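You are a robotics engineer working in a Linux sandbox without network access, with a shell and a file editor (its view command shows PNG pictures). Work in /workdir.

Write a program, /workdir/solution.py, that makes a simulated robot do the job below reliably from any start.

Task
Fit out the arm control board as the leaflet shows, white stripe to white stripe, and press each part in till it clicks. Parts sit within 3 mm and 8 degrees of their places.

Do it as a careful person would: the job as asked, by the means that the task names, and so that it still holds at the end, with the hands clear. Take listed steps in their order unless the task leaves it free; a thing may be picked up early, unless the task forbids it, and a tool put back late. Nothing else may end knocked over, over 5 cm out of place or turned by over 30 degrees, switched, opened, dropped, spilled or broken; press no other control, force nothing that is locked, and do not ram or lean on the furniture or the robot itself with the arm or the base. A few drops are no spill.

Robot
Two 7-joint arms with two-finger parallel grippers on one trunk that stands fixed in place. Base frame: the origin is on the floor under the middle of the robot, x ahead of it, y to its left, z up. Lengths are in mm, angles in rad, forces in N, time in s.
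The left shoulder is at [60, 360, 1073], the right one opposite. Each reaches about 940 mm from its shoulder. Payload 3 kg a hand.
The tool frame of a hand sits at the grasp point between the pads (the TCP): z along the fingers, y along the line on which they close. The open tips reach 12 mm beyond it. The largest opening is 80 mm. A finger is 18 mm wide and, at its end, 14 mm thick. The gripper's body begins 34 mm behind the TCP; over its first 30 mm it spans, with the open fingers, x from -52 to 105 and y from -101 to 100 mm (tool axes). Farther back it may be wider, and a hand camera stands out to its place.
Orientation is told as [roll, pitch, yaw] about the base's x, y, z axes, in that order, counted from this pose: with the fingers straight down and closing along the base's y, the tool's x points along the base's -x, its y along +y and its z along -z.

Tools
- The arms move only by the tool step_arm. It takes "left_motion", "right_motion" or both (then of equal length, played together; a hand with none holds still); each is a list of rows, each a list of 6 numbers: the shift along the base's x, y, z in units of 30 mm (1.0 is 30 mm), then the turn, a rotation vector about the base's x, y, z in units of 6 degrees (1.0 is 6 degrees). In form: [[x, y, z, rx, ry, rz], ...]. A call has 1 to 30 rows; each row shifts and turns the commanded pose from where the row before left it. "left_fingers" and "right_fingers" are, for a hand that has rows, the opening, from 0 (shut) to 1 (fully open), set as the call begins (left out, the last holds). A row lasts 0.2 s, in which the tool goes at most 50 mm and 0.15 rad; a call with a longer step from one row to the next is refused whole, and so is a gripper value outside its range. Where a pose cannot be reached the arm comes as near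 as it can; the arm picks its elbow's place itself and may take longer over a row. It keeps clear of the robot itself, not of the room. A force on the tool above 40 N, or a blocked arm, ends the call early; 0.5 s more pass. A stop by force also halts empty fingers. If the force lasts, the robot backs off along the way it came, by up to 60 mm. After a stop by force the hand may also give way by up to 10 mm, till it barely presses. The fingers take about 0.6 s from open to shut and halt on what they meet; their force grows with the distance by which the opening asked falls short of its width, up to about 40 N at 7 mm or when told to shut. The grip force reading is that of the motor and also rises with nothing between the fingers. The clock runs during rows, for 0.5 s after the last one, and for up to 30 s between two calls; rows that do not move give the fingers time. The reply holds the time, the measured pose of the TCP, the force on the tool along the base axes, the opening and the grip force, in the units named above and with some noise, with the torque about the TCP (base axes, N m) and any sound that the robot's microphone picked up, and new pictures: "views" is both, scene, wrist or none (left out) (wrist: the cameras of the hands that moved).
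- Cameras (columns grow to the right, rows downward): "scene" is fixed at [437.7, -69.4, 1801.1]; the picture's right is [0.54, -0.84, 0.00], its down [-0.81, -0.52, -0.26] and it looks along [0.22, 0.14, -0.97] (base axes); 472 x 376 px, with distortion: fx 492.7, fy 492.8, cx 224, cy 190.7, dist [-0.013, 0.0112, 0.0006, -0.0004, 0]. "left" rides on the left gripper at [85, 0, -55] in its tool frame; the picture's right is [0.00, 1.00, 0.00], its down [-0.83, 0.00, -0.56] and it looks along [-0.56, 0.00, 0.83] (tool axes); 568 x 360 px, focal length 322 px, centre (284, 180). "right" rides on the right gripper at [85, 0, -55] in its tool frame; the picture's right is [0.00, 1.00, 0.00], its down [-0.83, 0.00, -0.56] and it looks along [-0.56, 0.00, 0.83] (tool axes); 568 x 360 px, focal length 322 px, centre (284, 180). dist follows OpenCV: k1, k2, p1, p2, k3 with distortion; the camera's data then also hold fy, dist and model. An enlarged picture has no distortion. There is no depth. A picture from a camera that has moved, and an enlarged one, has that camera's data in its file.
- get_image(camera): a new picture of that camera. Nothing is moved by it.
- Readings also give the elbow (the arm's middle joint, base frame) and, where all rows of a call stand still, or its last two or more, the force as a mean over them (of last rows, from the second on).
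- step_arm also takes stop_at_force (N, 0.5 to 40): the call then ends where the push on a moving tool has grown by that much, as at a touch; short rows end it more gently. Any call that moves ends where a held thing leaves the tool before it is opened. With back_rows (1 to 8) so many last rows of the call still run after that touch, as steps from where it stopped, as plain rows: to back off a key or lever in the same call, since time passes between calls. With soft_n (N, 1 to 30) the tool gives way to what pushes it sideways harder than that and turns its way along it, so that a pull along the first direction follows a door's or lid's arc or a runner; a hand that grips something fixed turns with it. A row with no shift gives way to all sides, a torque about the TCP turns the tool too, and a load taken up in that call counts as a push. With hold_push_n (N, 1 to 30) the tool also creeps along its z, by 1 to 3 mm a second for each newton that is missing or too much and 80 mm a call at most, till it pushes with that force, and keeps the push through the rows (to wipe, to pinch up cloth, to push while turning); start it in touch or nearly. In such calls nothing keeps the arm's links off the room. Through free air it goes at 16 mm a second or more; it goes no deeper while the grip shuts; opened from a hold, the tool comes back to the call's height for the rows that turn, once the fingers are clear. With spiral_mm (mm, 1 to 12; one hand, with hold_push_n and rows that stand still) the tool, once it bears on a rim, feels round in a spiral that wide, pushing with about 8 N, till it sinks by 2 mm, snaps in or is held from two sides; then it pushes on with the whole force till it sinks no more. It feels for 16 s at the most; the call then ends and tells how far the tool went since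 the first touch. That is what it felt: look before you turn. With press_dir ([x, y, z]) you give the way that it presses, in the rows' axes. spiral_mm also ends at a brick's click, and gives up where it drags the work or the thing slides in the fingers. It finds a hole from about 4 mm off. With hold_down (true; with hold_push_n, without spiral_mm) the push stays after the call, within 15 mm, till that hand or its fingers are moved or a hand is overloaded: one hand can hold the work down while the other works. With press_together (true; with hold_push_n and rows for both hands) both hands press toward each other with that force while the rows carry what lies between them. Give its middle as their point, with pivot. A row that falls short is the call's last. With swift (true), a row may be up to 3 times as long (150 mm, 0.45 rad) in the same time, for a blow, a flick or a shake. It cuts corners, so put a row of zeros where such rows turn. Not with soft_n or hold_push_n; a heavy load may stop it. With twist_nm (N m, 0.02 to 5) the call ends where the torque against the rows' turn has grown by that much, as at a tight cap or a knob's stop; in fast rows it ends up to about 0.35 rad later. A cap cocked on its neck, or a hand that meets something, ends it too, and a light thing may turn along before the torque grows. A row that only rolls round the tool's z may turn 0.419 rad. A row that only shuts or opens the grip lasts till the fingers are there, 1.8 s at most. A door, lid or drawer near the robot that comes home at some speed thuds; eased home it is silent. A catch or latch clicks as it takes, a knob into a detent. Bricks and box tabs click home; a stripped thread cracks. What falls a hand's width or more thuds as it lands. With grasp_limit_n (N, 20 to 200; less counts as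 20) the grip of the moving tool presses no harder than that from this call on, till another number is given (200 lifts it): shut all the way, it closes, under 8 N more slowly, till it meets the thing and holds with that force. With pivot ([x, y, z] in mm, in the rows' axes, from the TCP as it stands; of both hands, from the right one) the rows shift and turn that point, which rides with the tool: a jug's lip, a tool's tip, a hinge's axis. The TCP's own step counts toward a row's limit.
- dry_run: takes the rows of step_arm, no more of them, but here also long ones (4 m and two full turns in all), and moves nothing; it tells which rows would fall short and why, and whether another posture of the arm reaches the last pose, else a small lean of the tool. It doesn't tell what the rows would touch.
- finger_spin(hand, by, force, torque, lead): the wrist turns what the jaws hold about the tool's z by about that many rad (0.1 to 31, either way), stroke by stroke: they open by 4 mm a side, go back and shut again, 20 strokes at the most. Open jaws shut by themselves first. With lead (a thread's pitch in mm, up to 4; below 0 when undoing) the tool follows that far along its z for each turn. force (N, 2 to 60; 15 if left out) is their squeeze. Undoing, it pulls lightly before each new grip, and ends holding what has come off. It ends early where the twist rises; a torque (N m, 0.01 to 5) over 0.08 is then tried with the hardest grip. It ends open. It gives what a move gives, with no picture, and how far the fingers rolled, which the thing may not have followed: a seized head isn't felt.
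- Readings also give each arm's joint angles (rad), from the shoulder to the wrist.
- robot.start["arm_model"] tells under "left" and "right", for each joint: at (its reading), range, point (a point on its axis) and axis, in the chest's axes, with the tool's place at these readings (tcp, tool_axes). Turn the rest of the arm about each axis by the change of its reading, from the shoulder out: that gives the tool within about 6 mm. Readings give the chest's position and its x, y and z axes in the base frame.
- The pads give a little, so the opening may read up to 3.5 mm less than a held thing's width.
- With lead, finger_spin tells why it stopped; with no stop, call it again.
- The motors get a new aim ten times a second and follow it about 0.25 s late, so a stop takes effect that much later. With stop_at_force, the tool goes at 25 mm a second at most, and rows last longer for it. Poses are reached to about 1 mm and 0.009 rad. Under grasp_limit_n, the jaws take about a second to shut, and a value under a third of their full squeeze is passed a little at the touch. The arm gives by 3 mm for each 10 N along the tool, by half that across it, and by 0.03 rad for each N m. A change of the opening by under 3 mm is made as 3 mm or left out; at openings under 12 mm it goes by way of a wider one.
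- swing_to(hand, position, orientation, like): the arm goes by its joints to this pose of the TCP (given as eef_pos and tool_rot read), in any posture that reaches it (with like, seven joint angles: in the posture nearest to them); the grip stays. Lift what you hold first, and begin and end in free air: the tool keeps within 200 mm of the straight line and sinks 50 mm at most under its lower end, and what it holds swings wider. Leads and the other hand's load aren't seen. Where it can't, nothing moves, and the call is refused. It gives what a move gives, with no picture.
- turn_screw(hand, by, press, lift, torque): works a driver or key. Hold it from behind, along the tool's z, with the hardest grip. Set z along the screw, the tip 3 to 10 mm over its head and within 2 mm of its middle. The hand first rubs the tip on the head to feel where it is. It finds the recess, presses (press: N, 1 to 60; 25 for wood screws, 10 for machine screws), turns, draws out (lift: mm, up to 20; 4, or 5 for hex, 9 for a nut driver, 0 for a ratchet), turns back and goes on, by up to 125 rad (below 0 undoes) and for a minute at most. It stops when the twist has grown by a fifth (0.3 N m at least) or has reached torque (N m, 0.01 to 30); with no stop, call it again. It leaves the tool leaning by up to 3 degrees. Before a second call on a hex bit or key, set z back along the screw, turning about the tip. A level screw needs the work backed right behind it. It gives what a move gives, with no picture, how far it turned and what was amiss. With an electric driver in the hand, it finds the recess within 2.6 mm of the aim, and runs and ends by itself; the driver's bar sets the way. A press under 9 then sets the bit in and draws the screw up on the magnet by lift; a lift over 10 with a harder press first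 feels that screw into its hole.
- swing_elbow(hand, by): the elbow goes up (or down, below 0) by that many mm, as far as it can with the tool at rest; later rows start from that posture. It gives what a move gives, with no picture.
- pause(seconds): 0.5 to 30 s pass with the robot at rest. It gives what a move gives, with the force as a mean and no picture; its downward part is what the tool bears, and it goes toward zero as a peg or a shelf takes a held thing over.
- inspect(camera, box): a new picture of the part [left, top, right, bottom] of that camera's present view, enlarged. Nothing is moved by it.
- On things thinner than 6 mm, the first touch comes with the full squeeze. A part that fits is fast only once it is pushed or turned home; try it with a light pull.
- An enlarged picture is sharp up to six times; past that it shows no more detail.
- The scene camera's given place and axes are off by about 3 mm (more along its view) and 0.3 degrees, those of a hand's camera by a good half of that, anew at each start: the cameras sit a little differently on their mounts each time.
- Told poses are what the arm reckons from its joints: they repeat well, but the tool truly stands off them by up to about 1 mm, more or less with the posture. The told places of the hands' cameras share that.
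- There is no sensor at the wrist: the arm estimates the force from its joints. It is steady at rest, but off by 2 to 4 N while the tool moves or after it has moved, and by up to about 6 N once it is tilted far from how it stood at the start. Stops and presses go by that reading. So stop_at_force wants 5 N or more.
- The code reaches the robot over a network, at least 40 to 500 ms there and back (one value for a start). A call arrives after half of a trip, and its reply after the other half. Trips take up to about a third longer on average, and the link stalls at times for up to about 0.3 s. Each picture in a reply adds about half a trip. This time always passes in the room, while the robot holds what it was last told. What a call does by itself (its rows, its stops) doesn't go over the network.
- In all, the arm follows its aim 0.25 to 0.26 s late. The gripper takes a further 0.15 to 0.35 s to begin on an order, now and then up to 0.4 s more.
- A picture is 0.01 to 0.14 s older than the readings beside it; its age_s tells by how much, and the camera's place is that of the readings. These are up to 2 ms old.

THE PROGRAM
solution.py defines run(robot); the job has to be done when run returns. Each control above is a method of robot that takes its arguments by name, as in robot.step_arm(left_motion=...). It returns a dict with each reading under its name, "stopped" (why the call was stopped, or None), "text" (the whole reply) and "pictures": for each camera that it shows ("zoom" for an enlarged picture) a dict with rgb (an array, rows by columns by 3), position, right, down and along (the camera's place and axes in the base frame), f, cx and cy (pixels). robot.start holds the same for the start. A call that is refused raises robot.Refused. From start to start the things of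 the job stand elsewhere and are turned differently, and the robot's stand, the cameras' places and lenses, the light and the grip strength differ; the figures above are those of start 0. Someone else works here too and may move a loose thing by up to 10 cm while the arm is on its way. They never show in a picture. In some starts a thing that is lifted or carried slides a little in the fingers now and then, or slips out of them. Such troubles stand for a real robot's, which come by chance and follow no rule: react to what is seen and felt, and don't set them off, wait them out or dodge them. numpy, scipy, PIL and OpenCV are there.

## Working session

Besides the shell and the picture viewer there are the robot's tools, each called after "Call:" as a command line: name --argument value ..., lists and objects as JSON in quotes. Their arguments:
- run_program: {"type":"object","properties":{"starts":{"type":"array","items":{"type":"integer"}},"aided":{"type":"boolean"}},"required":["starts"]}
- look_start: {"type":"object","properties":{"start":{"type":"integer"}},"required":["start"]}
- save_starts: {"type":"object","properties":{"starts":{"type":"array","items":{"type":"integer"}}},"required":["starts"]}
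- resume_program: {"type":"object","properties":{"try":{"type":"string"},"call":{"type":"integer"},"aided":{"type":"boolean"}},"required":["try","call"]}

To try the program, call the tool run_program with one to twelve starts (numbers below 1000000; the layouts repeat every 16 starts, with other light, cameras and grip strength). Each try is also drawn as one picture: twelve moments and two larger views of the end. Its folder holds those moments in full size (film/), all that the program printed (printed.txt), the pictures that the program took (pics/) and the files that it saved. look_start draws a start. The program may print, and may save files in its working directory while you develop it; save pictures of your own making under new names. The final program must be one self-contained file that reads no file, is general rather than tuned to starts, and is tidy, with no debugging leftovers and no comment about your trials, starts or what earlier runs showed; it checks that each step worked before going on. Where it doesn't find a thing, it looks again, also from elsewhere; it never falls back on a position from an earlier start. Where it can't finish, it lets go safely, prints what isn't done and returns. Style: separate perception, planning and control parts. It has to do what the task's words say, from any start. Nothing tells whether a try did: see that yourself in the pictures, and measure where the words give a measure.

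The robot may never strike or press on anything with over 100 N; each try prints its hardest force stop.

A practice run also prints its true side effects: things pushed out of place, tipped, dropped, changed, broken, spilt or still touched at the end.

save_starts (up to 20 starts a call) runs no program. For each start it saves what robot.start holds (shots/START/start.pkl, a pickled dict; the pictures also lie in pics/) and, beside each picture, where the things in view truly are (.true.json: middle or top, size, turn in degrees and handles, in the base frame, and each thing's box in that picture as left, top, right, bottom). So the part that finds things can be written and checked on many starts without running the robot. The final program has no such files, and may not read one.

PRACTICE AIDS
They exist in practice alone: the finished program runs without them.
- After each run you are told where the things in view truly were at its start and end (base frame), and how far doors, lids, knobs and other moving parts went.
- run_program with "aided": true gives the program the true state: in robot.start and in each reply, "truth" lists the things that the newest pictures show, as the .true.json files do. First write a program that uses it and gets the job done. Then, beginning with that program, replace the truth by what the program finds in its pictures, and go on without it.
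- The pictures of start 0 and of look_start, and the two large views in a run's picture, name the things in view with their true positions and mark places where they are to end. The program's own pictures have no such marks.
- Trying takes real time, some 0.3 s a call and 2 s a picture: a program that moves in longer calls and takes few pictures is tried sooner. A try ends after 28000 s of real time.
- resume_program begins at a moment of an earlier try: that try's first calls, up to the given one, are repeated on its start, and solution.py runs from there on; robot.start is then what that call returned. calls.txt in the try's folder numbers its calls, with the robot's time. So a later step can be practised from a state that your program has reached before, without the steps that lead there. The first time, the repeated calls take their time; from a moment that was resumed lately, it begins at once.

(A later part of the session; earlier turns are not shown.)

```bash
cd /workdir; cat src/20_solid.py src/25_kit.py src/37_find.py
```

```text
# ======================================================================================
# Models
# ======================================================================================

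(MAT, FOAM, TABLE, STEEL, LACQUER, BLACK, WHITE, SILVER, GOLD, GREEN, MOSS, TEAL, PURPLE, RED, YELLOW, CYAN, NAVY,
 HOLLOW, PRINT, OTHER) = range(20)


def block(x, y, z, bevel=0.0, corner=0.0, taper=(0.0, 0.0, 0.0)):
    """Corners of a box with the spans x, y, z; a single number is a width about zero.

    All edges may be bevelled, the upright ones cut off, or the lower end drawn in by (dx, dy) over a height.
    """
    spans = np.array([(-s / 2, s / 2) if np.isscalar(s) else s for s in (x, y, z)], float)
    signs = np.array(list(itertools.product((-1, 1), repeat=3)))
    corners = spans.mean(1) + signs * (spans[:, 1] - spans[:, 0]) / 2
    if bevel:
        return np.vstack([corners - signs * bevel * (1 - keep) for keep in np.eye(3)])
    if corner:
        return np.vstack([corners - signs * corner * cut for cut in np.eye(3)[:2]])
    if taper[2]:
        low = signs[:, 2] < 0
        return np.vstack([corners + low[:, None] * UP * taper[2], (corners - signs * (*taper[:2], 0))[low]])
    return corners


def around(middle, width):
    return middle - width / 2, middle + width / 2


def disc(x, y, radius, z, sides=12):
    angles = np.arange(sides) * 2 * np.pi / sides
    return np.array([(x + radius * np.cos(a), y + radius * np.sin(a), h) for a in angles for h in z])


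class Shape:
    """A rigid thing made of convex solids, each given as (colour, corner points)."""

    def __init__(self, solids, spacing=0.8):
        self.spacing = spacing
        self.colours = np.array([colour for colour, _ in solids] + [OTHER])
        self.corners = np.vstack([points for _, points in solids])
        low, high = self.corners.min(0), self.corners.max(0)
        self.middle = (low + high) / 2
        self.radius = np.linalg.norm(self.corners - self.middle, axis=1).max()
        self.centres = np.array([(points.min(0) + points.max(0)) / 2 for _, points in solids])
        self.radii = np.array([np.linalg.norm(np.ptp(points, axis=0)) / 2 for _, points in solids])
        self.planes, ends, sides, first = [], [], [], 0
        for _, points in solids:
            hull = ConvexHull(points)
            self.planes.append(np.unique(hull.equations.round(6), axis=0))
            for i, neighbours in enumerate(hull.neighbors):
                for k, j in enumerate(neighbours):
                    if i < j and hull.equations[i, :3] @ hull.equations[j, :3] < 0.999:
                        ends.append(first + np.delete(hull.simplices[i], k))
                        sides.append(hull.equations[[i, j], :3])
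            first += len(points)
        ends = np.array(ends)
        lengths = np.linalg.norm(self.corners[ends[:, 1]] - self.corners[ends[:, 0]], axis=1)
        counts = np.round(lengths / spacing - 0.3).astype(int).clip(0)
        edge = np.repeat(np.arange(len(ends)), counts)
        order = np.random.default_rng(0).permutation(len(edge))
        self.shares = np.concatenate([(np.arange(n) + 0.5) / n for n in counts if n])[order, None]
        self.ends = ends[edge[order]]
        start, end = self.corners[self.ends[:, 0]], self.corners[self.ends[:, 1]]
        self.edge_points = start + self.shares * (end - start)
        self.edge_ways = unit(end - start)
        self.edge_sides = np.array(sides)[edge[order]]

    def cast(self, origins, rays):
        """For unit rays: distance to the first hit, with the colour and the normal there."""
        origins = np.broadcast_to(origins, rays.shape)
        along = self.centres @ rays.T - (origins * rays).sum(1)
        away = (self.centres ** 2).sum(1)[:, None] - 2 * self.centres @ origins.T + (origins ** 2).sum(1)
        close = away - along ** 2 < self.radii[:, None] ** 2
        depth, solid, normal = np.full(len(rays), np.inf), np.full(len(rays), -1), np.zeros(rays.shape)
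        for index in np.flatnonzero(close.any(1)):
            which, planes = np.flatnonzero(close[index]), self.planes[index]
            slope = planes[:, :3] @ rays[which].T + 1e-12
            meet = -(planes[:, :3] @ origins[which].T + planes[:, 3:]) / slope
            entries = np.where(slope < 0, meet, -np.inf)
            entry = entries.max(0)
            hit = (entry < np.where(slope > 0, meet, np.inf).min(0)) & (entry < depth[which]) & (entry > 0)
            which = which[hit]
            depth[which], solid[which], normal[which] = entry[hit], index, planes[entries[:, hit].argmax(0), :3]
        return depth, self.colours[solid], normal


def pair(offset):
    return -offset, offset


def prong(colour, x, width, thickness, taper):
    return colour, block(around(x, width), thickness, (-PIN_LENGTH, 0), taper=taper)


def motor_plug():
    solids = [(GREEN, block(22, 10, (0, 15), bevel=0.6)),
              prong(GREEN, -4.6, 9.2, 5, (0.8, 0.8, 1.5)), prong(GREEN, 6.7, 5, 5, (0.8, 0.8, 1.5))]
    for x in (np.arange(4) - 1.5) * 5.05:
        solids += [(MOSS, block(around(x, 3.5), (5, 5.05), (6, 10.5))), (SILVER, disc(x, 0, 1.95, (15, 15.15), 8))]
    return solids


def carrier(colour, width, length, row, pins):
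    """A small circuit board on two rows of pins, with its white stripe."""
    solids = [(colour, block(width, length, (2.5, 4.1))),
              (WHITE, block(width - 0.2, (0.1 - length / 2, 4.1 - length / 2), (4.1, 4.2)))]
    for x in pair(row):
        solids.append((BLACK, block(around(x, 2.5), pins * 2.54, (0, 2.5))))
        solids += [(GOLD, block(around(x, 0.85), around(y, 0.85), (-PIN_LENGTH, 5)))
                   for y in (np.arange(pins) - (pins - 1) / 2) * 2.54]
    return solids


def driver(colour):
    fins = [(colour, block(around(x, 1.4), (-5, 9), (7, 16))) for x in (np.arange(5) - 2) * 2.9]
    return carrier(colour, 16, 23, 6.35, 8) + [(colour, block(13, (-5, 9), (4.1, 7)))] + fins


def relay():
    blades = [prong(SILVER, x, 1.3, 8, (0.35, 0.35, 1.5)) for x in pair(6)]
    return [(NAVY, block(19, 15.4, (0, 16), bevel=0.6))] + blades


def fuse(colour):
    blades = [prong(SILVER, x, 5.1, 0.8, (0.25, 0.25, 1.5)) for x in pair(4.75)]
    return [(colour, block(18.9, 4.4, (0, 10.4), bevel=0.4)), (colour, block(19, 5.4, (10.4, 13), bevel=0.4))] + blades


def fan():
    solids = [(BLACK, block(86, 40, (22, 24.6), corner=2.6)), (BLACK, block(40, 40, (24.6, 34.7), corner=2.6))]
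    for x in pair(40):
        solids += [(BLACK, block(around(x, 5.8), 19.8, (0, 22))), prong(BLACK, x, 3, 14, (0.65, 0.65, 1.5))]
    return solids + [(SILVER, disc(x, y, 2, (34.7, 35.1), 8)) for x in pair(16) for y in pair(16)]


def arming_plug():
    round_ = np.arange(6) * np.pi / 3
    wire = 4.9 + 1.8 * np.cos(round_)
    rings = [np.column_stack([wire * np.cos(a), 1.8 * np.sin(round_), 18 + wire * np.sin(a)])
             for a in np.linspace(-0.5, np.pi + 0.5, 8)]
    return [(YELLOW, block(20, 10.1, (0, 16.1), bevel=1.1)), prong(YELLOW, -4, 7.4, 6.1, (0.8, 0.8, 1.6)),
            prong(YELLOW, 5.8, 4.1, 4.1, (0.8, 0.8, 1.6))] + [(RED, np.vstack(two)) for two in zip(rings, rings[1:])]


@dataclass(eq=False)
class Kind:
    """A kind of part.  Its frame lies under its body: pins down, stripe toward -y, wide prong toward -x.

    hull: boxes that enclose it.  grips: boxes that the pads may squeeze, each with the axes on which they may.
    """
    name: str
    solids: list
    colour: int
    hull: list
    grips: list
    keyed: bool = True

    @cached_property
    def shape(self):
        return Shape(self.solids)

    @cached_property
    def boxes(self):
        return Boxes.from_limits(self.hull)


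def module(name, solids, colour, width, length, row, pins, top):
    board = (*pair(width / 2), *pair(length / 2), 2.5, 4.1)
    rows = [(*around(x, 2.5), *pair(pins * 1.27), 0, 2.5) for x in pair(row)]
    rows += [(*around(x, 1), *pair(pins * 1.27 - 0.8), -PIN_LENGTH, 0) for x in pair(row)]
    return Kind(name, solids, colour, [top, board] + rows, [(top, "xy"), (board, "xy")])


def canned(name, colour, width, length, row, pins, can):
    solids = carrier(colour, width, length, row, pins) + [(SILVER, block(13, can, (4.1, 10), bevel=0.4))]
    return module(name, solids, colour, width, length, row, pins, (-6.5, 6.5, *can, 4.1, 10))


def plain(name, solids, colour, body, others, keyed=True):
    return Kind(name, solids, colour, [body] + others, [(body, "xy")], keyed)


PIN_LENGTH = 6.0
HEAT_SINK = (-6.5, 6.5, -5, 9, 4.1, 16)
FUSE_BODY, FUSE_BLADES = (-9.5, 9.5, -2.6, 2.6, 0, 13), [(-7.3, 7.3, -0.5, 0.5, -6, 0)]
FAN_BODY, FAN_PLATE = (-20, 20, -20, 20, 22, 35), (-43, 43, -20, 20, 22, 24.6)
FAN_LEGS = [(*around(x, 6), -10, 10, 0, 22) for x in pair(40)]

MOTOR_PLUG = plain("motor plug", motor_plug(), GREEN, (-11, 11, -5, 5, 0, 15), [(-9.2, 9.2, -2.5, 2.5, -6, 0)])
PURPLE_DRIVER = module("purple stepper driver", driver(PURPLE), PURPLE, 16, 23, 6.35, 8, HEAT_SINK)
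RED_DRIVER = module("red stepper driver", driver(RED), RED, 16, 23, 6.35, 8, HEAT_SINK)
NETWORK = canned("network module", TEAL, 20, 30, 7.62, 8, (-1.1, 11.9))
PROCESSOR = canned("processor module", BLACK, 23, 42, 8.89, 14, (-7.1, 18.1))
RELAY = plain("relay", relay(), NAVY, (-9.5, 9.5, -7.7, 7.7, 0, 16), [(-6.7, 6.7, -4, 4, -6, 0)], keyed=False)
RED_FUSE = plain("10 A fuse", fuse(RED), RED, FUSE_BODY, FUSE_BLADES, keyed=False)
BLUE_FUSE = plain("15 A fuse", fuse(CYAN), CYAN, FUSE_BODY, FUSE_BLADES, keyed=False)
FAN = Kind("fan", fan(), BLACK,
           [FAN_BODY, FAN_PLATE] + FAN_LEGS + [(*around(x, 3), -7, 7, -6, 0) for x in pair(40)],
           [(FAN_BODY, "xyz")] + [(leg, "xy") for leg in FAN_LEGS], keyed=False)
ARMING_PLUG = plain("arming plug", arming_plug(), YELLOW, (-10, 10, -5, 5, 0, 16),
                    [(-7.7, 7.9, -3, 3, -6, 0), (-6.7, 6.7, -1.8, 1.8, 16, 24.7)])
KINDS = (MOTOR_PLUG, PURPLE_DRIVER, RED_DRIVER, NETWORK, PROCESSOR, RELAY, RED_FUSE, BLUE_FUSE, FAN, ARMING_PLUG)

# The board's frame lies in the middle of its top face: x away from the robot, y to the left.
SOCKET_HEIGHT = 6.8
PLATE_TOP, FOAM_TOP, MAT_TOP, TABLE_TOP = -11.7, -6.0, -20.0, -22.0
AXIS_ROWS = (78, 38, -2, -42)
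FOAM_PADS = [(-163, 110, 143.8, 260, MAT_TOP, FOAM_TOP), (-163, 110, -260, -143.8, MAT_TOP, FOAM_TOP),
             (-177.6, -141.8, -55.7, 55.7, MAT_TOP, FOAM_TOP)]
PAD_MIDDLE = 203.0
CIRCUIT_LIMITS = (-70, 70, -105, 105, -1.6, 0)
PLATE_LIMITS = (-85.3, 85.3, -121.2, 121.2, MAT_TOP, PLATE_TOP)
MAT_LIMITS = (-230, 135, -300, 300, TABLE_TOP - 30, MAT_TOP)
TABLE_LIMITS = (-250, 450, -900, 900, TABLE_TOP - 120, TABLE_TOP)


def sockets():
    """Colour and limits of each socket."""
    rows = [(GREEN, 54, y, 9, 22.6) for y in AXIS_ROWS]
    rows += [(BLACK, 14, y + side, 24.2, 5.3) for y in AXIS_ROWS for side in pair(6.35)]
    rows += [(BLACK, -40, 78 + side, 39.5, 5.3) for side in pair(8.89)]
    rows += [(BLACK, -44, 33 + side, 24.2, 5.3) for side in pair(7.62)]
    rows += [(BLACK, -44, y + side, 12, 5.2) for y in (-12, -52) for side in pair(6)]
    rows += [(WHITE, 14, y, 18, 7) for y in (58, -22)] + [(WHITE, x, -84, 5.2, 18.7) for x in (20, -12)]
    rows += [(YELLOW, 54, -80, 10.2, 11.4), (YELLOW, 54, -89.8, 8.2, 8.2)]
    return [(colour, (*around(x, depth), *around(y, width), 0, SOCKET_HEIGHT)) for colour, x, y, depth, width in rows]


def board_solids():
    stripes = [(-2.5, y, 18) for y in AXIS_ROWS] + [(-63.8, 78, 23), (-61.8, 33, 20)]
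    solids = [slab(LACQUER, CIRCUIT_LIMITS), slab(STEEL, PLATE_LIMITS)]
    solids += [(WHITE, block(around(x, 4), around(y, width), (0, 0.1))) for x, y, width in stripes]
    for colour, limits in sockets():
        solids.append(slab(colour, limits))
        if colour in (BLACK, WHITE):
            solids.append(slab(HOLLOW, np.add(limits, (0.75, -0.75, 0.75, -0.75, SOCKET_HEIGHT - 0.1, 0.02))))
    return solids


def slab(colour, limits):
    return colour, block(*np.reshape(limits, (3, 2)))


BOARD = Shape(board_solids(), spacing=1.5)
PADS = Shape([slab(FOAM, limits) for limits in FOAM_PADS], spacing=4)
STUD = PRINT, disc(114, -280, 7, (MAT_TOP, MAT_TOP + 2))
GROUND = Shape([slab(MAT, MAT_LIMITS), slab(TABLE, TABLE_LIMITS), STUD], spacing=100)

# The leaflet's frame lies in the middle of its lower edge, z up its slope.  Its dark drawings are (y, z, width, height).
LEAFLET_LEAN = 30.0
LEAFLET_LIMITS = (0, 150, -212, 212, 0, 308)
LEAFLET = Shape([slab(PRINT, (0, 3, *LEAFLET_LIMITS[2:]))], spacing=100)
DRAWINGS = ((152, 231, 74, 50), (100, 55, 92, 62), (-102, 48, 96, 67))


@dataclass(eq=False)
class Seat:
    kind: Kind
    x: float
    y: float

    def poses(self, board):
        """The poses in which the part sits rightly."""
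        return board @ pose((self.x, self.y, SOCKET_HEIGHT), turn("z", [-90] if self.kind.keyed else [-90, 90]))

    def __str__(self):
        return f"{self.kind.name} at ({self.x}, {self.y}) on the board"


# The leaflet's steps, in their order.
STEPS = (
    [Seat(MOTOR_PLUG, 54, y) for y in AXIS_ROWS],
    [Seat(kind, 14, y) for kind, y in zip((PURPLE_DRIVER, PURPLE_DRIVER, RED_DRIVER, PURPLE_DRIVER), AXIS_ROWS)],
    [Seat(PROCESSOR, -40, 78), Seat(NETWORK, -44, 33)],
    [Seat(RELAY, -44, -12), Seat(RELAY, -44, -52)],
    [Seat(RED_FUSE, 20, -84), Seat(BLUE_FUSE, -12, -84)],
    [Seat(FAN, 14, 18)],
    [Seat(ARMING_PLUG, 54, -84)],
)


def find_board(view):
    """Rough pose of the circuit board, as the green oblong in a view from above; None if there is none."""
    step = 3.0
    x, y = np.meshgrid(np.arange(350, 900, step), np.arange(-330, 330, step), indexing="ij")
    ticks = np.arange(-52, 53) * step
    best = (0.45, None)
    for height, yaw in itertools.product(range(700, 821, 20), range(-20, 21, 4)):
        points = np.stack([x, y, np.full(x.shape, height)], -1)
        tint = tint_of(view.sample(points, step))
        green = ((tint[..., 0] < -0.09) & (tint[..., 1] < -0.03) & view.shows(points)).astype(np.float32)
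        along, across = np.abs(np.stack(np.meshgrid(ticks, ticks, indexing="ij"), -1) @ turn("z", yaw)[:2, :2]).T
        inside, rim = (along.T < 70) & (across.T < 105), (along.T < 85) & (across.T < 120)
        kernel = inside / inside.sum() - (rim & ~inside) / (rim & ~inside).sum()
        score = cv2.filter2D(green, -1, kernel.astype(np.float32), borderType=cv2.BORDER_CONSTANT)
        if score.max() > best[0]:
            best = score.max(), pose(points.reshape(-1, 3)[score.argmax()], turn("z", yaw))
    return best[1]


def find_leaflet(view, board):
    """Pose of the leaflet behind the board, by its dark drawings; None if they are not seen."""
    step = 5.0
    y, z = np.meshgrid(np.arange(-400, 401, step), np.arange(0, 300, step))
    cells = np.stack([0 * y, y, z], -1)
    card = np.abs(y[0]) <= 205
    dark = sum((np.abs(y - a) < w / 2) & (np.abs(z - b) < h / 2) for a, b, w, h in DRAWINGS)[:, card].astype(np.float32)
    best = (0.33, None)
    for x, yaw in itertools.product(np.arange(110, 290, 4.0), np.arange(-24, 25, 2.0)):
        frame = board @ pose((x, 0, TABLE_TOP), turn("z", yaw) @ turn("y", LEAFLET_LEAN))
        points = apply(frame, cells)
        grey = view.sample(points, step).max(2)
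        score = cv2.matchTemplate(-grey, dark, cv2.TM_CCOEFF_NORMED)[0]
        if score.max() > best[0]:
            best = score.max(), frame @ pose((0, y[0, score.argmax()] + 205, 0))
    return best[1]
```

```bash
cd /workdir; cat src/30_see.py
```

```text
# ======================================================================================
# Perception
# ======================================================================================

# A tint is (log R/G, log B/G).  Glare and shade spread each colour along a line of tints.
# Rows: colour, how usual it is, the line's two ends, scatter, darkest and brightest value (the mat's green is 100).
SWATCHES = (
    (MAT, 1.0, (-0.26, 0.24), (-0.30, 0.27), 0.022, 50, 185),
    (MAT, 0.8, (-0.18, 0.18), (-0.30, 0.27), 0.03, 15, 80),
    (FOAM, 1.0, (0.29, 0.08), (0.34, 0.07), 0.03, 40, 270),
    (FOAM, 0.6, (0.12, 0.15), (0.38, 0.06), 0.06, 20, 130),
    (TABLE, 1.0, (0.0, 0.0), (0.01, -0.02), 0.025, 60, 280),
    (STEEL, 1.0, (0.0, 0.0), (-0.03, 0.03), 0.03, 20, 260),
    (STEEL, 0.5, (0.0, 0.0), (-0.25, 0.22), 0.04, 15, 130),
    (LACQUER, 1.0, (-0.46, -0.22), (-0.95, -0.35), 0.05, 35, 110),
    (LACQUER, 1.0, (-0.15, -0.06), (-0.46, -0.22), 0.04, 55, 190),
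    (LACQUER, 0.7, (0.0, 0.0), (-0.15, -0.06), 0.03, 130, 280),
    (MOSS, 1.0, (-0.15, -0.11), (-0.5, -0.42), 0.04, 25, 85),
    (MOSS, 0.3, (-0.05, -0.04), (-0.3, -0.25), 0.04, 70, 150),
    (BLACK, 1.0, (0.0, 0.0), (-0.03, 0.02), 0.04, 0, 72),
    (BLACK, 0.3, (0.0, 0.0), (-0.02, 0.01), 0.03, 0, 150),
    (BLACK, 0.3, (0.1, -0.2), (-0.2, 0.2), 0.12, 0, 50),
    (WHITE, 1.0, (0.0, 0.0), (-0.02, 0.01), 0.035, 90, 400),
    (SILVER, 1.0, (0.0, -0.02), (-0.03, 0.03), 0.05, 50, 400),
    (SILVER, 0.3, (0.0, 0.0), (-0.6, 0.6), 0.08, 15, 170),
    (SILVER, 0.1, (0.0, 0.0), (0.01, 0.0), 0.7, 15, 170),
    (GOLD, 1.0, (0.08, -0.3), (0.2, -0.8), 0.08, 40, 280),
    (GOLD, 0.25, (-0.05, 0.0), (0.2, -0.3), 0.18, 30, 300),
    (GREEN, 1.0, (-0.58, -0.41), (-0.84, -0.58), 0.05, 45, 210),
    (GREEN, 0.7, (-0.6, -0.2), (-0.75, -0.45), 0.09, 25, 100),
    (GREEN, 0.4, (-0.3, -0.22), (-0.58, -0.41), 0.04, 130, 250),
    (TEAL, 1.0, (-0.4, 0.0), (-0.88, 0.0), 0.05, 25, 120),
    (TEAL, 0.5, (-0.08, 0.0), (-0.4, 0.0), 0.035, 70, 190),
    (PURPLE, 1.0, (0.35, 0.65), (0.6, 1.0), 0.11, 20, 270),
    (PURPLE, 0.5, (0.15, 0.35), (0.35, 0.65), 0.1, 15, 300),
    (RED, 1.0, (0.85, 0.0), (1.7, -0.28), 0.13, 30, 300),
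    (RED, 0.6, (0.48, 0.0), (0.85, 0.0), 0.06, 130, 320),
    (RED, 0.6, (0.6, 0.2), (1.0, 0.05), 0.12, 15, 100),
    (YELLOW, 1.0, (0.16, -1.0), (0.18, -2.6), 0.09, 45, 260),
    (YELLOW, 0.5, (0.15, -0.55), (0.16, -1.0), 0.08, 30, 280),
    (CYAN, 1.0, (-0.55, 0.37), (-0.98, 0.45), 0.045, 35, 220),
    (CYAN, 0.5, (-0.27, 0.25), (-0.55, 0.37), 0.03, 175, 260),
    (NAVY, 1.0, (-0.4, 0.52), (-0.9, 0.7), 0.055, 20, 220),
    (NAVY, 0.6, (-0.25, 0.38), (-0.4, 0.52), 0.04, 15, 240),
    (HOLLOW, 1.0, (0.0, 0.0), (0.01, 0.0), 0.6, 0, 400),
)
MAT_TINT, TINTS, VALUES = np.array([-0.29, 0.27]), 104, 24


def tint_of(rgb):
    logs = np.log(np.asarray(rgb, np.float32) + 8)
    return logs[..., [0, 2]] - logs[..., 1:2]


def shade_of(rgb):
    """Row of the colour table for each pixel."""
    tints = (np.arcsinh(tint_of(rgb) / 0.4) * 20 + TINTS / 2).astype(np.int32).clip(0, TINTS - 1)
    values = (np.log(rgb.max(-1) / 8 + 1) * 6).astype(np.int32).clip(0, VALUES - 1)
    return (tints[..., 0] * TINTS + tints[..., 1]) * VALUES + values


@cache
def colour_table():
    """How well each shade suits each colour."""
    steps = 0.4 * np.sinh((np.arange(TINTS) + 0.5 - TINTS / 2) / 20)
    tint = np.stack(np.meshgrid(steps, steps, indexing="ij"), -1).reshape(-1, 1, 2)
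    value = 8 * np.exp((np.arange(VALUES) + 0.5) / 6)
    table = np.zeros((TINTS ** 2 * VALUES, OTHER + 1), np.float32)
    for colour, usual, start, end, scatter, darkest, brightest in SWATCHES:
        along = np.subtract(end, start)
        share = np.clip((tint - start) @ along / (along @ along), 0, 1)
        off = np.linalg.norm(tint - start - share[..., None] * along, axis=2) / (scatter + 1.2 / value)
        beyond = np.maximum(np.log((darkest + 8) / value), np.log(value / (brightest + 8))).clip(0)
        suits = usual * np.exp(-0.5 * (off - 0.7).clip(0) ** 2 - 0.5 * (beyond / 0.18) ** 2)
        table[:, colour] = np.maximum(table[:, colour], suits.ravel())
    return table


def white_balance(rgb):
    """Gains that give the blue mat, which fills much of the picture, its usual colour."""
    pixels = cv2.blur(rgb, (5, 5))[::3, ::3].reshape(-1, 3)
    tints, middle = tint_of(pixels), np.array([-0.22, 0.18])
    for radius in (0.25, 0.15, 0.1, 0.06, 0.06):
        on_mat = np.linalg.norm(tints - middle, axis=1) < radius
        if on_mat.mean() < 0.01:
            return None
        middle = np.median(tints[on_mat], 0)
    red, blue = np.exp(MAT_TINT - middle)
    return np.array([red, 1, blue], np.float32) * 100 / np.median(pixels[on_mat, 1]).astype(np.float32)


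class View:
    """A picture with the pose of its camera; screens are the (shape, pose) pairs that may hide things in it."""

    def __init__(self, picture, camera, gains, screens=(), ground=()):
        self.rgb, self.focal = picture["rgb"], picture["f"]
        self.centre = np.array([picture["cx"], picture["cy"]]) - 0.5
        self.size = np.array(self.rgb.shape[1::-1])
        self.camera, self.gains, self.screens, self.ground = camera, gains, list(screens), list(ground)
        self.blurred = {}

    @property
    def eye(self):
        return self.camera[:3, 3]

    def among(self, bodies):
        """The same view, with more things known to be there."""
        view = copy.copy(self)
        view.screens, view.blurred = self.screens + list(bodies), {}
        return view

    def project(self, points):
        local = (points - self.eye) @ self.camera[:3, :3]
        return self.centre + self.focal * local[..., :2] / np.maximum(local[..., 2:], 1e-3)

    def shows(self, points, border=2):
        pixels = self.project(points)
        return ((pixels >= border) & (pixels < self.size - border)).all(-1)

    def grain(self, point):
        """Size of a pixel at a point."""
        return (point - self.eye) @ self.camera[:3, 2] / self.focal

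    def sample(self, points, step):
        """Colours at a 2-D array of points that lie about step apart."""
        blur = int(np.clip(np.round(2 * np.log2(step / self.grain(points.reshape(-1, 3)[0]))), 0, 8))
        if blur not in self.blurred:
            self.blurred[blur] = cv2.GaussianBlur(self.rgb * self.gains, (0, 0), 0.5 * 2 ** (blur / 2))
        pixels = self.project(points).astype(np.float32)
        return cv2.remap(self.blurred[blur], pixels, None, cv2.INTER_LINEAR, borderMode=cv2.BORDER_REPLICATE)

    def cast(self, rays, bodies):
        """Distance to the nearest of the bodies along each ray from the camera, and its colour."""
        depth, colour = np.full(len(rays), np.inf), np.full(len(rays), OTHER)
        for shape, frame in bodies:
            found, tint, _ = shape.cast(apply(inverse(frame), self.eye), rays @ frame[:3, :3])
            colour, depth = np.where(found < depth, tint, colour), np.minimum(found, depth)
        return depth, colour


class Scan:
    """Lines across the edges of a shape in one view, with the evidence for the edge at each step along them."""

    STEPS = np.arange(-15, 16)

    def __init__(self, view, shape, frame, reach, count):
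        grain = view.grain(apply(frame, shape.middle))
        self.step = max(reach / 12, 0.6 * grain)
        self.noise = 0.07 + 0.35 * grain
        eye = apply(inverse(frame), view.eye)
        sight = shape.edge_points - eye
        facing = (shape.edge_sides @ sight[:, :, None] < 0).any((1, 2))
        shown = np.flatnonzero(facing & view.shows(apply(frame, shape.edge_points), 4))
        self.index, self.length = shown[:count], shape.spacing * max(len(shown) / count, 1)
        across, colours = self._visible(view, shape, frame, eye, max(0.3, 1.2 * grain))
        self.local = shape.edge_points[self.index]
        self.points, self.across = apply(frame, self.local), across @ frame[:3, :3].T
        self.offsets = self.STEPS[3:-3] * self.step
        self.evidence = self._evidence(view, colours) if len(self.index) else np.zeros((0, len(self.offsets)))

    def _visible(self, view, shape, frame, eye, aside):
        """Keeps the edge points that nothing hides and that part unlike faces; gives the colours on both sides."""
        sight = shape.edge_points[self.index] - eye
        across = np.cross(unit(sight), shape.edge_ways[self.index])
        broadside = np.linalg.norm(across, axis=1) > 0.3
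        across = unit(across)
        rays = unit(np.vstack([sight, sight - aside * across, sight + aside * across]))
        depth, colours, normals = shape.cast(eye, rays)
        screen = view.cast(rays @ frame[:3, :3].T, view.screens)[0].reshape(3, -1)
        distance = np.linalg.norm(sight, axis=1)
        colours, normals = colours.reshape(3, -1)[1:], normals.reshape(3, -1, 3)[1:]
        seen = (depth[:len(sight)] > distance - 0.15) & (screen.min(0) > distance - 0.5)
        parting = (colours[0] != colours[1]) | (((normals[0] * normals[1]).sum(1) < 0.8) & (colours[0] != OTHER))
        keep = broadside & seen & parting
        self.index = self.index[keep]
        return across[keep], colours[:, keep]

    def _evidence(self, view, colours):
        rgb = view.sample(self.points[:, None] + self.STEPS[:, None] * self.step * self.across[:, None], self.step)
        slope = np.linalg.norm(rgb[:, 2:] - rgb[:, :-2], axis=2)
        peak = cv2.dilate(slope, np.ones((1, 5)))[:, 2:-2] + 1e-3
        floor = 1.5 + 2.5 * np.percentile(slope, 35) + 0.04 * rgb[:, 3:-3].max(2)
        edge = (slope[:, 2:-2] / peak) ** 4 * peak ** 3 / (peak ** 3 + floor ** 3)
        shades = shade_of(rgb)
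        for own, other, side in zip(colours, colours[::-1], (shades[:, :-6], shades[:, 6:])):
            suits = colour_table()[side, np.where(own == OTHER, other, own)[:, None]]
            edge *= np.where((own == OTHER)[:, None], 1 - 0.7 * suits, 0.1 + 0.9 * np.sqrt(suits))
        self.weights = np.where(colours[0] == colours[1], 0.4, 1.0)
        return edge

    def match(self, frame, shift, spread):
        """For each line, how far its edge lies from that of the shape at this pose, and the trust in that."""
        points = apply(frame, self.local)
        gap = self.offsets - ((points + shift - self.points) * self.across).sum(1)[:, None]
        belief = self.evidence * np.exp(-0.5 * (gap / spread) ** 2)
        total = belief.sum(1) + 1e-9
        return points, (belief * gap).sum(1) / total, total / (total + 0.25)


@dataclass
class Fit:
    """A fitted pose, the shift of each view, and the lengths of edge that were looked for and found."""
    pose: np.ndarray
    shifts: np.ndarray
    asked: float
    found: float

    @property
    def support(self):
        return self.found / max(self.asked, 15)


def fit(shape, frame, views, reaches=(3.0, 1.4, 0.7), doubt=(8, 8, 8, 25, 25, 25), axes=np.eye(3), slack=0.5,
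        count=500):
    """Moves a shape from a first guess till its edges lie on those in the views.

    The doubt in the guess is given in mm and degrees along some axes; each view may be off by about slack.
    """
    guess, shifts = frame, np.zeros((len(views), 3))
    firmness = np.repeat(np.broadcast_to(slack, len(views)) ** -2.0, 3)
    spin = np.kron(np.eye(2), axes)
    anchor = spin @ np.diag(1 / np.r_[doubt[:3], np.radians(doubt[3:])] ** 2) @ spin.T
    for reach in reaches:
        scans = [Scan(view, shape, shifted(frame, shift), reach, count) for view, shift in zip(views, shifts)]
        for spread in (5.0, 4.0, 3.0, 2.5, 2.0, 1.5, 1.2):
            middle = apply(frame, shape.middle)
            normal = np.diag(np.r_[np.zeros(6), firmness])
            normal[:6, :6] = anchor
            back = np.r_[apply(guess, shape.middle) - middle, rotvec(guess[:3, :3] @ frame[:3, :3].T)]
            pull = np.r_[anchor @ back, -shifts.ravel() * firmness]
            found = asked = 0.0
            for k, scan in enumerate(scans):
                if not len(scan.index):
                    continue
                points, gap, trust = scan.match(frame, shifts[k], spread * scan.step)
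                trust *= scan.weights
                found, asked = found + trust.sum() * scan.length, asked + scan.weights.sum() * scan.length
                rows = np.hstack([scan.across, np.cross(points - middle, scan.across), scan.across])
                weighed = rows.T * trust * 20 / (max(len(gap), 60) * max(scan.noise, scan.step / 2) ** 2)
                slots = np.r_[0:6, 6 + 3 * k:9 + 3 * k]
                normal[np.ix_(slots, slots)] += weighed @ rows
                pull[slots] += weighed @ gap
            move = np.linalg.solve(normal, pull) * (1.5 if spread > 2.2 else 1.0)
            rotation = from_rotvec(move[3:6])
            frame = pose(middle + move[:3] - rotation @ middle, rotation) @ frame
            shifts += move[6:].reshape(-1, 3)
    return Fit(frame, shifts, asked, found)
```

```bash
cd /workdir; cat src/35_recognise.py
```

```text
def mingled_colours():
    """For a surface of each colour, how readily other colours show on it: print, holes, shade."""
    table = np.eye(OTHER + 1, dtype=np.float32)
    table[LACQUER, [WHITE, BLACK, MOSS, GOLD, GREEN]] = 0.6, 0.4, 0.4, 0.2, 0.2
    table[FOAM, BLACK] = 0.15
    table[HOLLOW] = table[BLACK] + table[LACQUER]
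    table[PRINT] = 0.6
    table[OTHER, [SILVER, BLACK, TABLE, LACQUER]] = 1, 1, 1, 0.5
    return table


MINGLED = mingled_colours()


class Patch:
    """A flat grid of points in a view; at each, the log odds of every colour against what is known to be there."""

    def __init__(self, view, frame, half_size, step):
        self.view, self.frame, self.step = view, frame, step
        across, down = np.meshgrid(*(np.arange(-n, n + 1) * step for n in np.round(np.divide(half_size, step))))
        self.points = apply(frame, np.stack([across, down, 0 * down], -1))
        self.rays = unit(self.points - view.eye)
        depth, colour = view.cast(self.rays.reshape(-1, 3), view.screens + view.ground)
        self.depth = np.where(view.shows(self.points), depth.reshape(down.shape), 0)
        spread = 2 * round(1.8 / step) + 1
        expected = cv2.dilate(MINGLED[colour.reshape(down.shape)], np.ones((spread, spread)))
        self.suits = colour_table()[shade_of(view.sample(self.points, step))]
        self.odds = np.log((self.suits + 0.04) / ((self.suits * expected).max(2, keepdims=True) + 0.04))
        self.odds[self.depth < np.linalg.norm(self.points - view.eye, axis=2) - 30] = 0

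    @staticmethod
    def facing(view, point, radius, step):
        sight = unit(point - view.eye)
        right = unit(np.cross(view.camera[:3, 1], sight))
        return Patch(view, pose(point, np.column_stack([right, np.cross(sight, right), sight])), (radius, radius), step)

    def covered(self, shape, frame):
        """Rows, columns and colours of the grid points at which a shape at this pose would be seen."""
        eye, sight = apply(inverse(frame), self.view.eye), apply(frame, shape.middle) - self.view.eye
        rows, columns = np.nonzero(self.rays @ sight > np.sqrt(max(sight @ sight - shape.radius ** 2, 0)))
        depth, colours, _ = shape.cast(eye, self.rays[rows, columns] @ frame[:3, :3])
        seen = depth < np.minimum(self.depth[rows, columns] + 1.5, 1e4)
        return rows[seen], columns[seen], colours[seen]


class Gallery:
    """Small pictures of a kind of part from all sides, one layer for each of its colours."""

    HALF, SHIFT, ROLLS, SIDES = 11, 8, 36, 300

    def __init__(self, shape):
        self.step = shape.radius / (self.HALF - 0.2)
        self.colours = np.unique(shape.colours[:-1])
        height, angle = np.linspace(-1, 1, 2 * self.SIDES + 1)[1::2], np.arange(self.SIDES) * np.pi * (3 - 5 ** 0.5)
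        sights = np.column_stack([np.cos(angle), np.sin(angle), height / np.sqrt(1 - height ** 2)])
        sights = unit(sights)
        rights = unit(np.cross(sights, UP))
        self.axes = np.stack([rights, np.cross(sights, rights), sights], -1)
        ticks = np.arange(-self.HALF, self.HALF + 1)
        self.inside = np.hypot(*np.meshgrid(ticks, ticks)) <= self.HALF
        cells = np.stack(np.meshgrid(ticks, ticks), -1)[self.inside]
        spots = (cells[:, None] + np.array([(-1, -3), (3, -1), (1, 3), (-3, 1)]) / 8).reshape(-1, 2) * self.step
        layers = []
        for axes in np.array_split(self.axes, 30):
            origins = shape.middle + spots @ np.swapaxes(axes[..., :2], 1, 2) - 100 * axes[:, None, :, 2]
            seen = shape.cast(origins.reshape(-1, 3), np.repeat(axes[..., 2], len(spots), 0))[1]
            layers.append((seen.reshape(len(axes), -1, 4, 1) == self.colours).mean(2, dtype=np.float32))
        self.pictures = np.concatenate(layers).reshape(self.SIDES, -1)
        self.area = self.pictures.sum(1).max()

    def bound(self, patch):
        """A score that no match in the patch exceeds."""
        near = np.linalg.norm(patch.points - patch.frame[:3, 3], axis=2) < (self.HALF + self.SHIFT) * self.step
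        odds = np.sort(patch.odds[near][:, self.colours].max(1).clip(0))
        return odds[-int(self.area * (self.step / patch.step) ** 2):].sum() * patch.step ** 2

    def match(self, patch):
        """For each roll and side: the rotation of the part, its best score, and where its middle then appears."""
        odds = cv2.GaussianBlur(patch.odds[..., self.colours], (0, 0), 0.4 * self.step / patch.step)
        ticks = np.arange(-self.HALF - self.SHIFT, self.HALF + self.SHIFT + 1)
        grid = np.stack(np.meshgrid(ticks, ticks), -1) * self.step
        shifts = grid[self.HALF:-self.HALF, self.HALF:-self.HALF]
        tried = np.linalg.norm(shifts, axis=2) <= (self.SHIFT + 0.01) * self.step
        rows, columns = (a[:, None] + b for a, b in zip(np.nonzero(tried), np.nonzero(self.inside)))
        windows = rows * len(ticks) + columns
        rolls = turn("z", np.arange(self.ROLLS) * 360 / self.ROLLS)
        scores, places = [], []
        for roll in rolls:
            pixels = (grid @ roll[:2, :2].T / patch.step + len(odds) // 2).astype(np.float32)
            turned = cv2.remap(odds, pixels, None, cv2.INTER_LINEAR).reshape(len(ticks) ** 2, -1)
            table = turned.take(windows, 0).reshape(len(windows), -1) @ self.pictures.T
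            scores.append(table.max(0) * self.step ** 2)
            places.append(apply(patch.frame, shifts[tried][table.argmax(0)] @ roll[:, :2].T))
        rotations = (patch.frame[:3, :3] @ rolls)[:, None] @ np.swapaxes(self.axes, 1, 2)
        return rotations, np.array(scores), np.array(places)

    def nearest(self, patch, rotations):
        """Roll and side under which a patch shows the part at each of these rotations."""
        local = patch.frame[:3, :3].T @ rotations
        side = (local[..., 2, :] @ self.axes[..., 2].T).argmax(-1)
        right = (local @ self.axes[side][..., :1])[..., 0]
        roll = np.round(np.arctan2(right[..., 1], right[..., 0]) / (2 * np.pi) * self.ROLLS).astype(int)
        return roll % self.ROLLS, side


@cache
def gallery(kind):
    return Gallery(kind.shape)


def guesses(kind, patches, count=5):
    """Rough poses of a part in some patches, each with its score, best first."""
    matches = [gallery(kind).match(patch) for patch in patches]
    rotations = matches[0][0].reshape(-1, 3, 3)
    cells = [gallery(kind).nearest(patch, rotations) for patch in patches]
    total = sum(scores[cell] for (_, scores, _), cell in zip(matches, cells))
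    found = []
    for _ in range(count):
        best = total.argmax()
        normal, pull = 0.002 * np.eye(3), 0.002 * patches[0].frame[:3, 3]
        for patch, (_, _, places), (roll, side) in zip(patches, matches, cells):
            ray = unit(places[roll[best], side[best]] - patch.view.eye)
            across = np.eye(3) - np.outer(ray, ray)
            normal, pull = normal + across, pull + across @ patch.view.eye
        middle = np.linalg.solve(normal, pull)
        found.append((total[best], pose(middle - rotations[best] @ kind.shape.middle, rotations[best])))
        total[(rotations * rotations[best]).sum((1, 2)) > 1 + 2 * np.cos(np.radians(35))] = -np.inf
    return found


@dataclass(eq=False)
class Part:
    """A part with its pose; the rest tells how well the views bore that out, and how near another reading came."""
    kind: Kind
    pose: np.ndarray
    score: float = 0.0
    support: float = 0.0
    likeness: float = 0.0
    rival: float = 0.0
    views: list = field(default_factory=list)

    @property
    def middle(self):
        return apply(self.pose, self.kind.shape.middle)

    @property
    def boxes(self):
        return self.kind.boxes.placed(self.pose)

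    @property
    def body(self):
        return self.kind.shape, self.pose

    @property
    def plausible(self):
        return self.support > 0.38 and self.likeness > 0.45 and self.score > 100 * len(self.views)

    @property
    def certain(self):
        return self.plausible and self.support > 0.5 and self.rival < 0.93

    def moved(self, frame):
        return replace(self, pose=frame @ self.pose)

    def agrees(self, other, distance=2.0, angle=15.0):
        """Whether another reading gives the same kind and about the same pose."""
        poses = other.pose @ pose(rotation=turn("z", [0] if self.kind.keyed else [0, 180]))
        return (self.kind is other.kind and np.linalg.norm(self.middle - other.middle) < distance
                and min(difference(self.pose, frame)[1] for frame in poses) < angle)


def patches_of(kind, views, point):
    return [Patch.facing(view, point, *((90, 1.2) if kind is FAN else (44, 0.55))) for view in views]


def sinking(shape, frame, ground):
    """How deep a shape at this pose would reach into the ground."""
    corners = apply(frame, shape.corners)
    lowest = corners[corners[:, 2].argmin()]
    depths = [body.cast(apply(inverse(place), lowest + 40 * UP), -place[2:3, :3])[0][0] for body, place in ground]
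    return max(40 - min(depths, default=40), 0)


def measure(kind, guess, patches, **options):
    """Fits a part to the edges in some patches, and scores it by edges and colours."""
    views = [patch.view for patch in patches]
    fitted = fit(kind.shape, guess, views, **options)
    score, area, alike = 6 * (fitted.found - 0.35 * fitted.asked), 0.0, 0.0
    for patch, shift in zip(patches, fitted.shifts):
        cells = patch.covered(kind.shape, shifted(fitted.pose, shift))
        score += patch.odds[cells].sum() * patch.step ** 2
        alike += patch.suits[cells].sum() * patch.step ** 2
        area += len(cells[0]) * patch.step ** 2
    score -= 0.05 * abs(score) * max(sinking(kind.shape, fitted.pose, views[0].ground) - 1, 0)
    return Part(kind, fitted.pose, score, fitted.support, alike / max(area, 1), views=[view.among([]) for view in views])


def lookalikes(part, patches):
    """Poses in which a part looks much the same: turned over, or slid along a line of sight or by one pin."""
    kind, middle = part.kind, part.kind.shape.middle
    turns = [turn("x", 180)] + [turn(axis, 180) for axis in "yz" if kind.keyed]
    if kind is RELAY:
        turns, middle = turns + [turn("z", 90), turn("x", 90), turn("x", -90)], kind.boxes.centre[0]
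    elif kind in (MOTOR_PLUG, RED_FUSE, BLUE_FUSE):
        turns += [turn("y", 90), turn("y", -90)]
    poses = [part.pose @ pose(middle - rotation @ middle, rotation) for rotation in turns]
    slides = [3.4 * patch.frame[:3, 2] for patch in patches[:2] if patches[1:]]
    if GOLD in kind.shape.colours:
        slides.append(2.54 * part.pose[:3, 1])
    return poses + [shifted(part.pose, way) for slide in slides for way in pair(slide)]


def best_of(parts):
    return max(parts, key=lambda part: part.score, default=None)


def contest(parts, patches, **options):
    """The best of some readings and of their lookalikes; patches gives the patches for a kind."""
    for _ in range(3):
        best = best_of(parts)
        shown = patches(best.kind)
        parts = parts + [measure(best.kind, guess, shown, **options) for guess in [best.pose] + lookalikes(best, shown)]
        if best_of(parts).score < 1.03 * best.score:
            break
    best = best_of(parts)
    rivals = [part.score for part in parts if not best.agrees(part, 4.0)]
    return replace(best, rival=max(rivals, default=0) / max(best.score, 1))


def recognise(views, point, kinds, **options):
    """The part of one of these kinds that best explains the views around a point; None if none does."""
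    sized = cache(lambda large: patches_of(FAN if large else None, views, point))

    def patches(kind):
        return sized(kind is FAN)

    bounds = {kind: sum(gallery(kind).bound(patch) for patch in patches(kind)) for kind in kinds}
    rough = []
    for kind in sorted(kinds, key=bounds.get, reverse=True):
        if bounds[kind] > max([100] + [0.9 * score for score, _, _ in rough]):
            rough += [(score, kind, guess) for score, guess in guesses(kind, patches(kind))]
    rough = sorted(rough, key=lambda entry: -entry[0])[:8]
    parts = [measure(kind, guess, patches(kind), reaches=(8, 3.5, 1.5, 0.8) if kind is FAN else (3, 1.5, 0.8), **options)
             for score, kind, guess in rough if score > max(0.6 * rough[0][0], 50)]
    return contest(parts, patches, **options) if parts else None


def find_again(expected, views, slack):
    """A part that should be about where it is expected; another reading of it has to be clearly the better one."""
    kind = expected.kind
    patches = patches_of(kind, views, expected.middle)
    depth = 4 if views[1:] else 0.25
    options = dict(doubt=(4, 4, depth, 10, 10, 10), axes=patches[0].frame[:3, :3], slack=slack)
    part = measure(kind, expected.pose, patches, reaches=(4, 2, 1, 0.6), **options)
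    rival = contest([part], lambda _: patches, **options)
    if rival.support < 0.5:
        rival = best_of([rival, recognise(views, expected.middle, [kind], **options) or rival])
    margin = 0.02 if rival.agrees(part, 8.0) else 0.12
    return rival if rival.score > part.score + margin * max(part.score, 1000) else part


def is_gone(part, view):
    """Whether a view shows the bare bench where a part should lie."""
    if not view.shows(part.middle, 20):
        return False
    patch = Patch.facing(view, part.middle, part.kind.shape.radius + 2, 1.0)
    odds = patch.odds[patch.covered(*part.body)]
    return len(odds) > 50 and odds.mean() < -0.7


def strange_spots(view, board, middle, half_size):
    """Points on the bench, with their strengths, where a view shows something that is not known to be there."""
    patch = Patch(view, board @ pose((*middle, MAT_TOP + 11)), half_size, 1.2)
    local = apply(inverse(board), patch.points)
    on_bench = (local[..., 0] > -258) & (local[..., 0] < 175) & (np.abs(local[..., 1]) < 378)
    strange = (patch.odds[..., BLACK:HOLLOW].max(2) > 1.7) & on_bench
    strange = cv2.morphologyEx(strange.astype(np.uint8), cv2.MORPH_OPEN, np.ones((3, 3)))
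    strength = cv2.GaussianBlur(strange.astype(np.float32), (0, 0), 5)
    peaks = (strength >= cv2.dilate(strength, np.ones((13, 13)))) & (strength > 0.1)
    rays, plane = patch.rays[peaks], np.linalg.norm(patch.points[peaks] - view.eye, axis=1)
    depths = np.clip(patch.depth[peaks] + 9 / rays[:, 2], plane - 30, plane + 3)
    return list(zip(strength[peaks], view.eye + rays * depths[:, None]))


def registered(view, board):
    """The view with its camera shifted so that the board is seen where it is known to be."""
    view, screens = view.among([]), view.screens
    view.screens = [body for body in screens if body[0] is not BOARD]
    fitted = fit(BOARD, board, [view], reaches=(2.5, 1.2, 0.7), doubt=(0.01,) * 6, slack=0.8, count=900)
    view.screens = screens
    if fitted.support > 0.3:
        view.camera = shifted(view.camera, -fitted.shifts[0])
    return view
```

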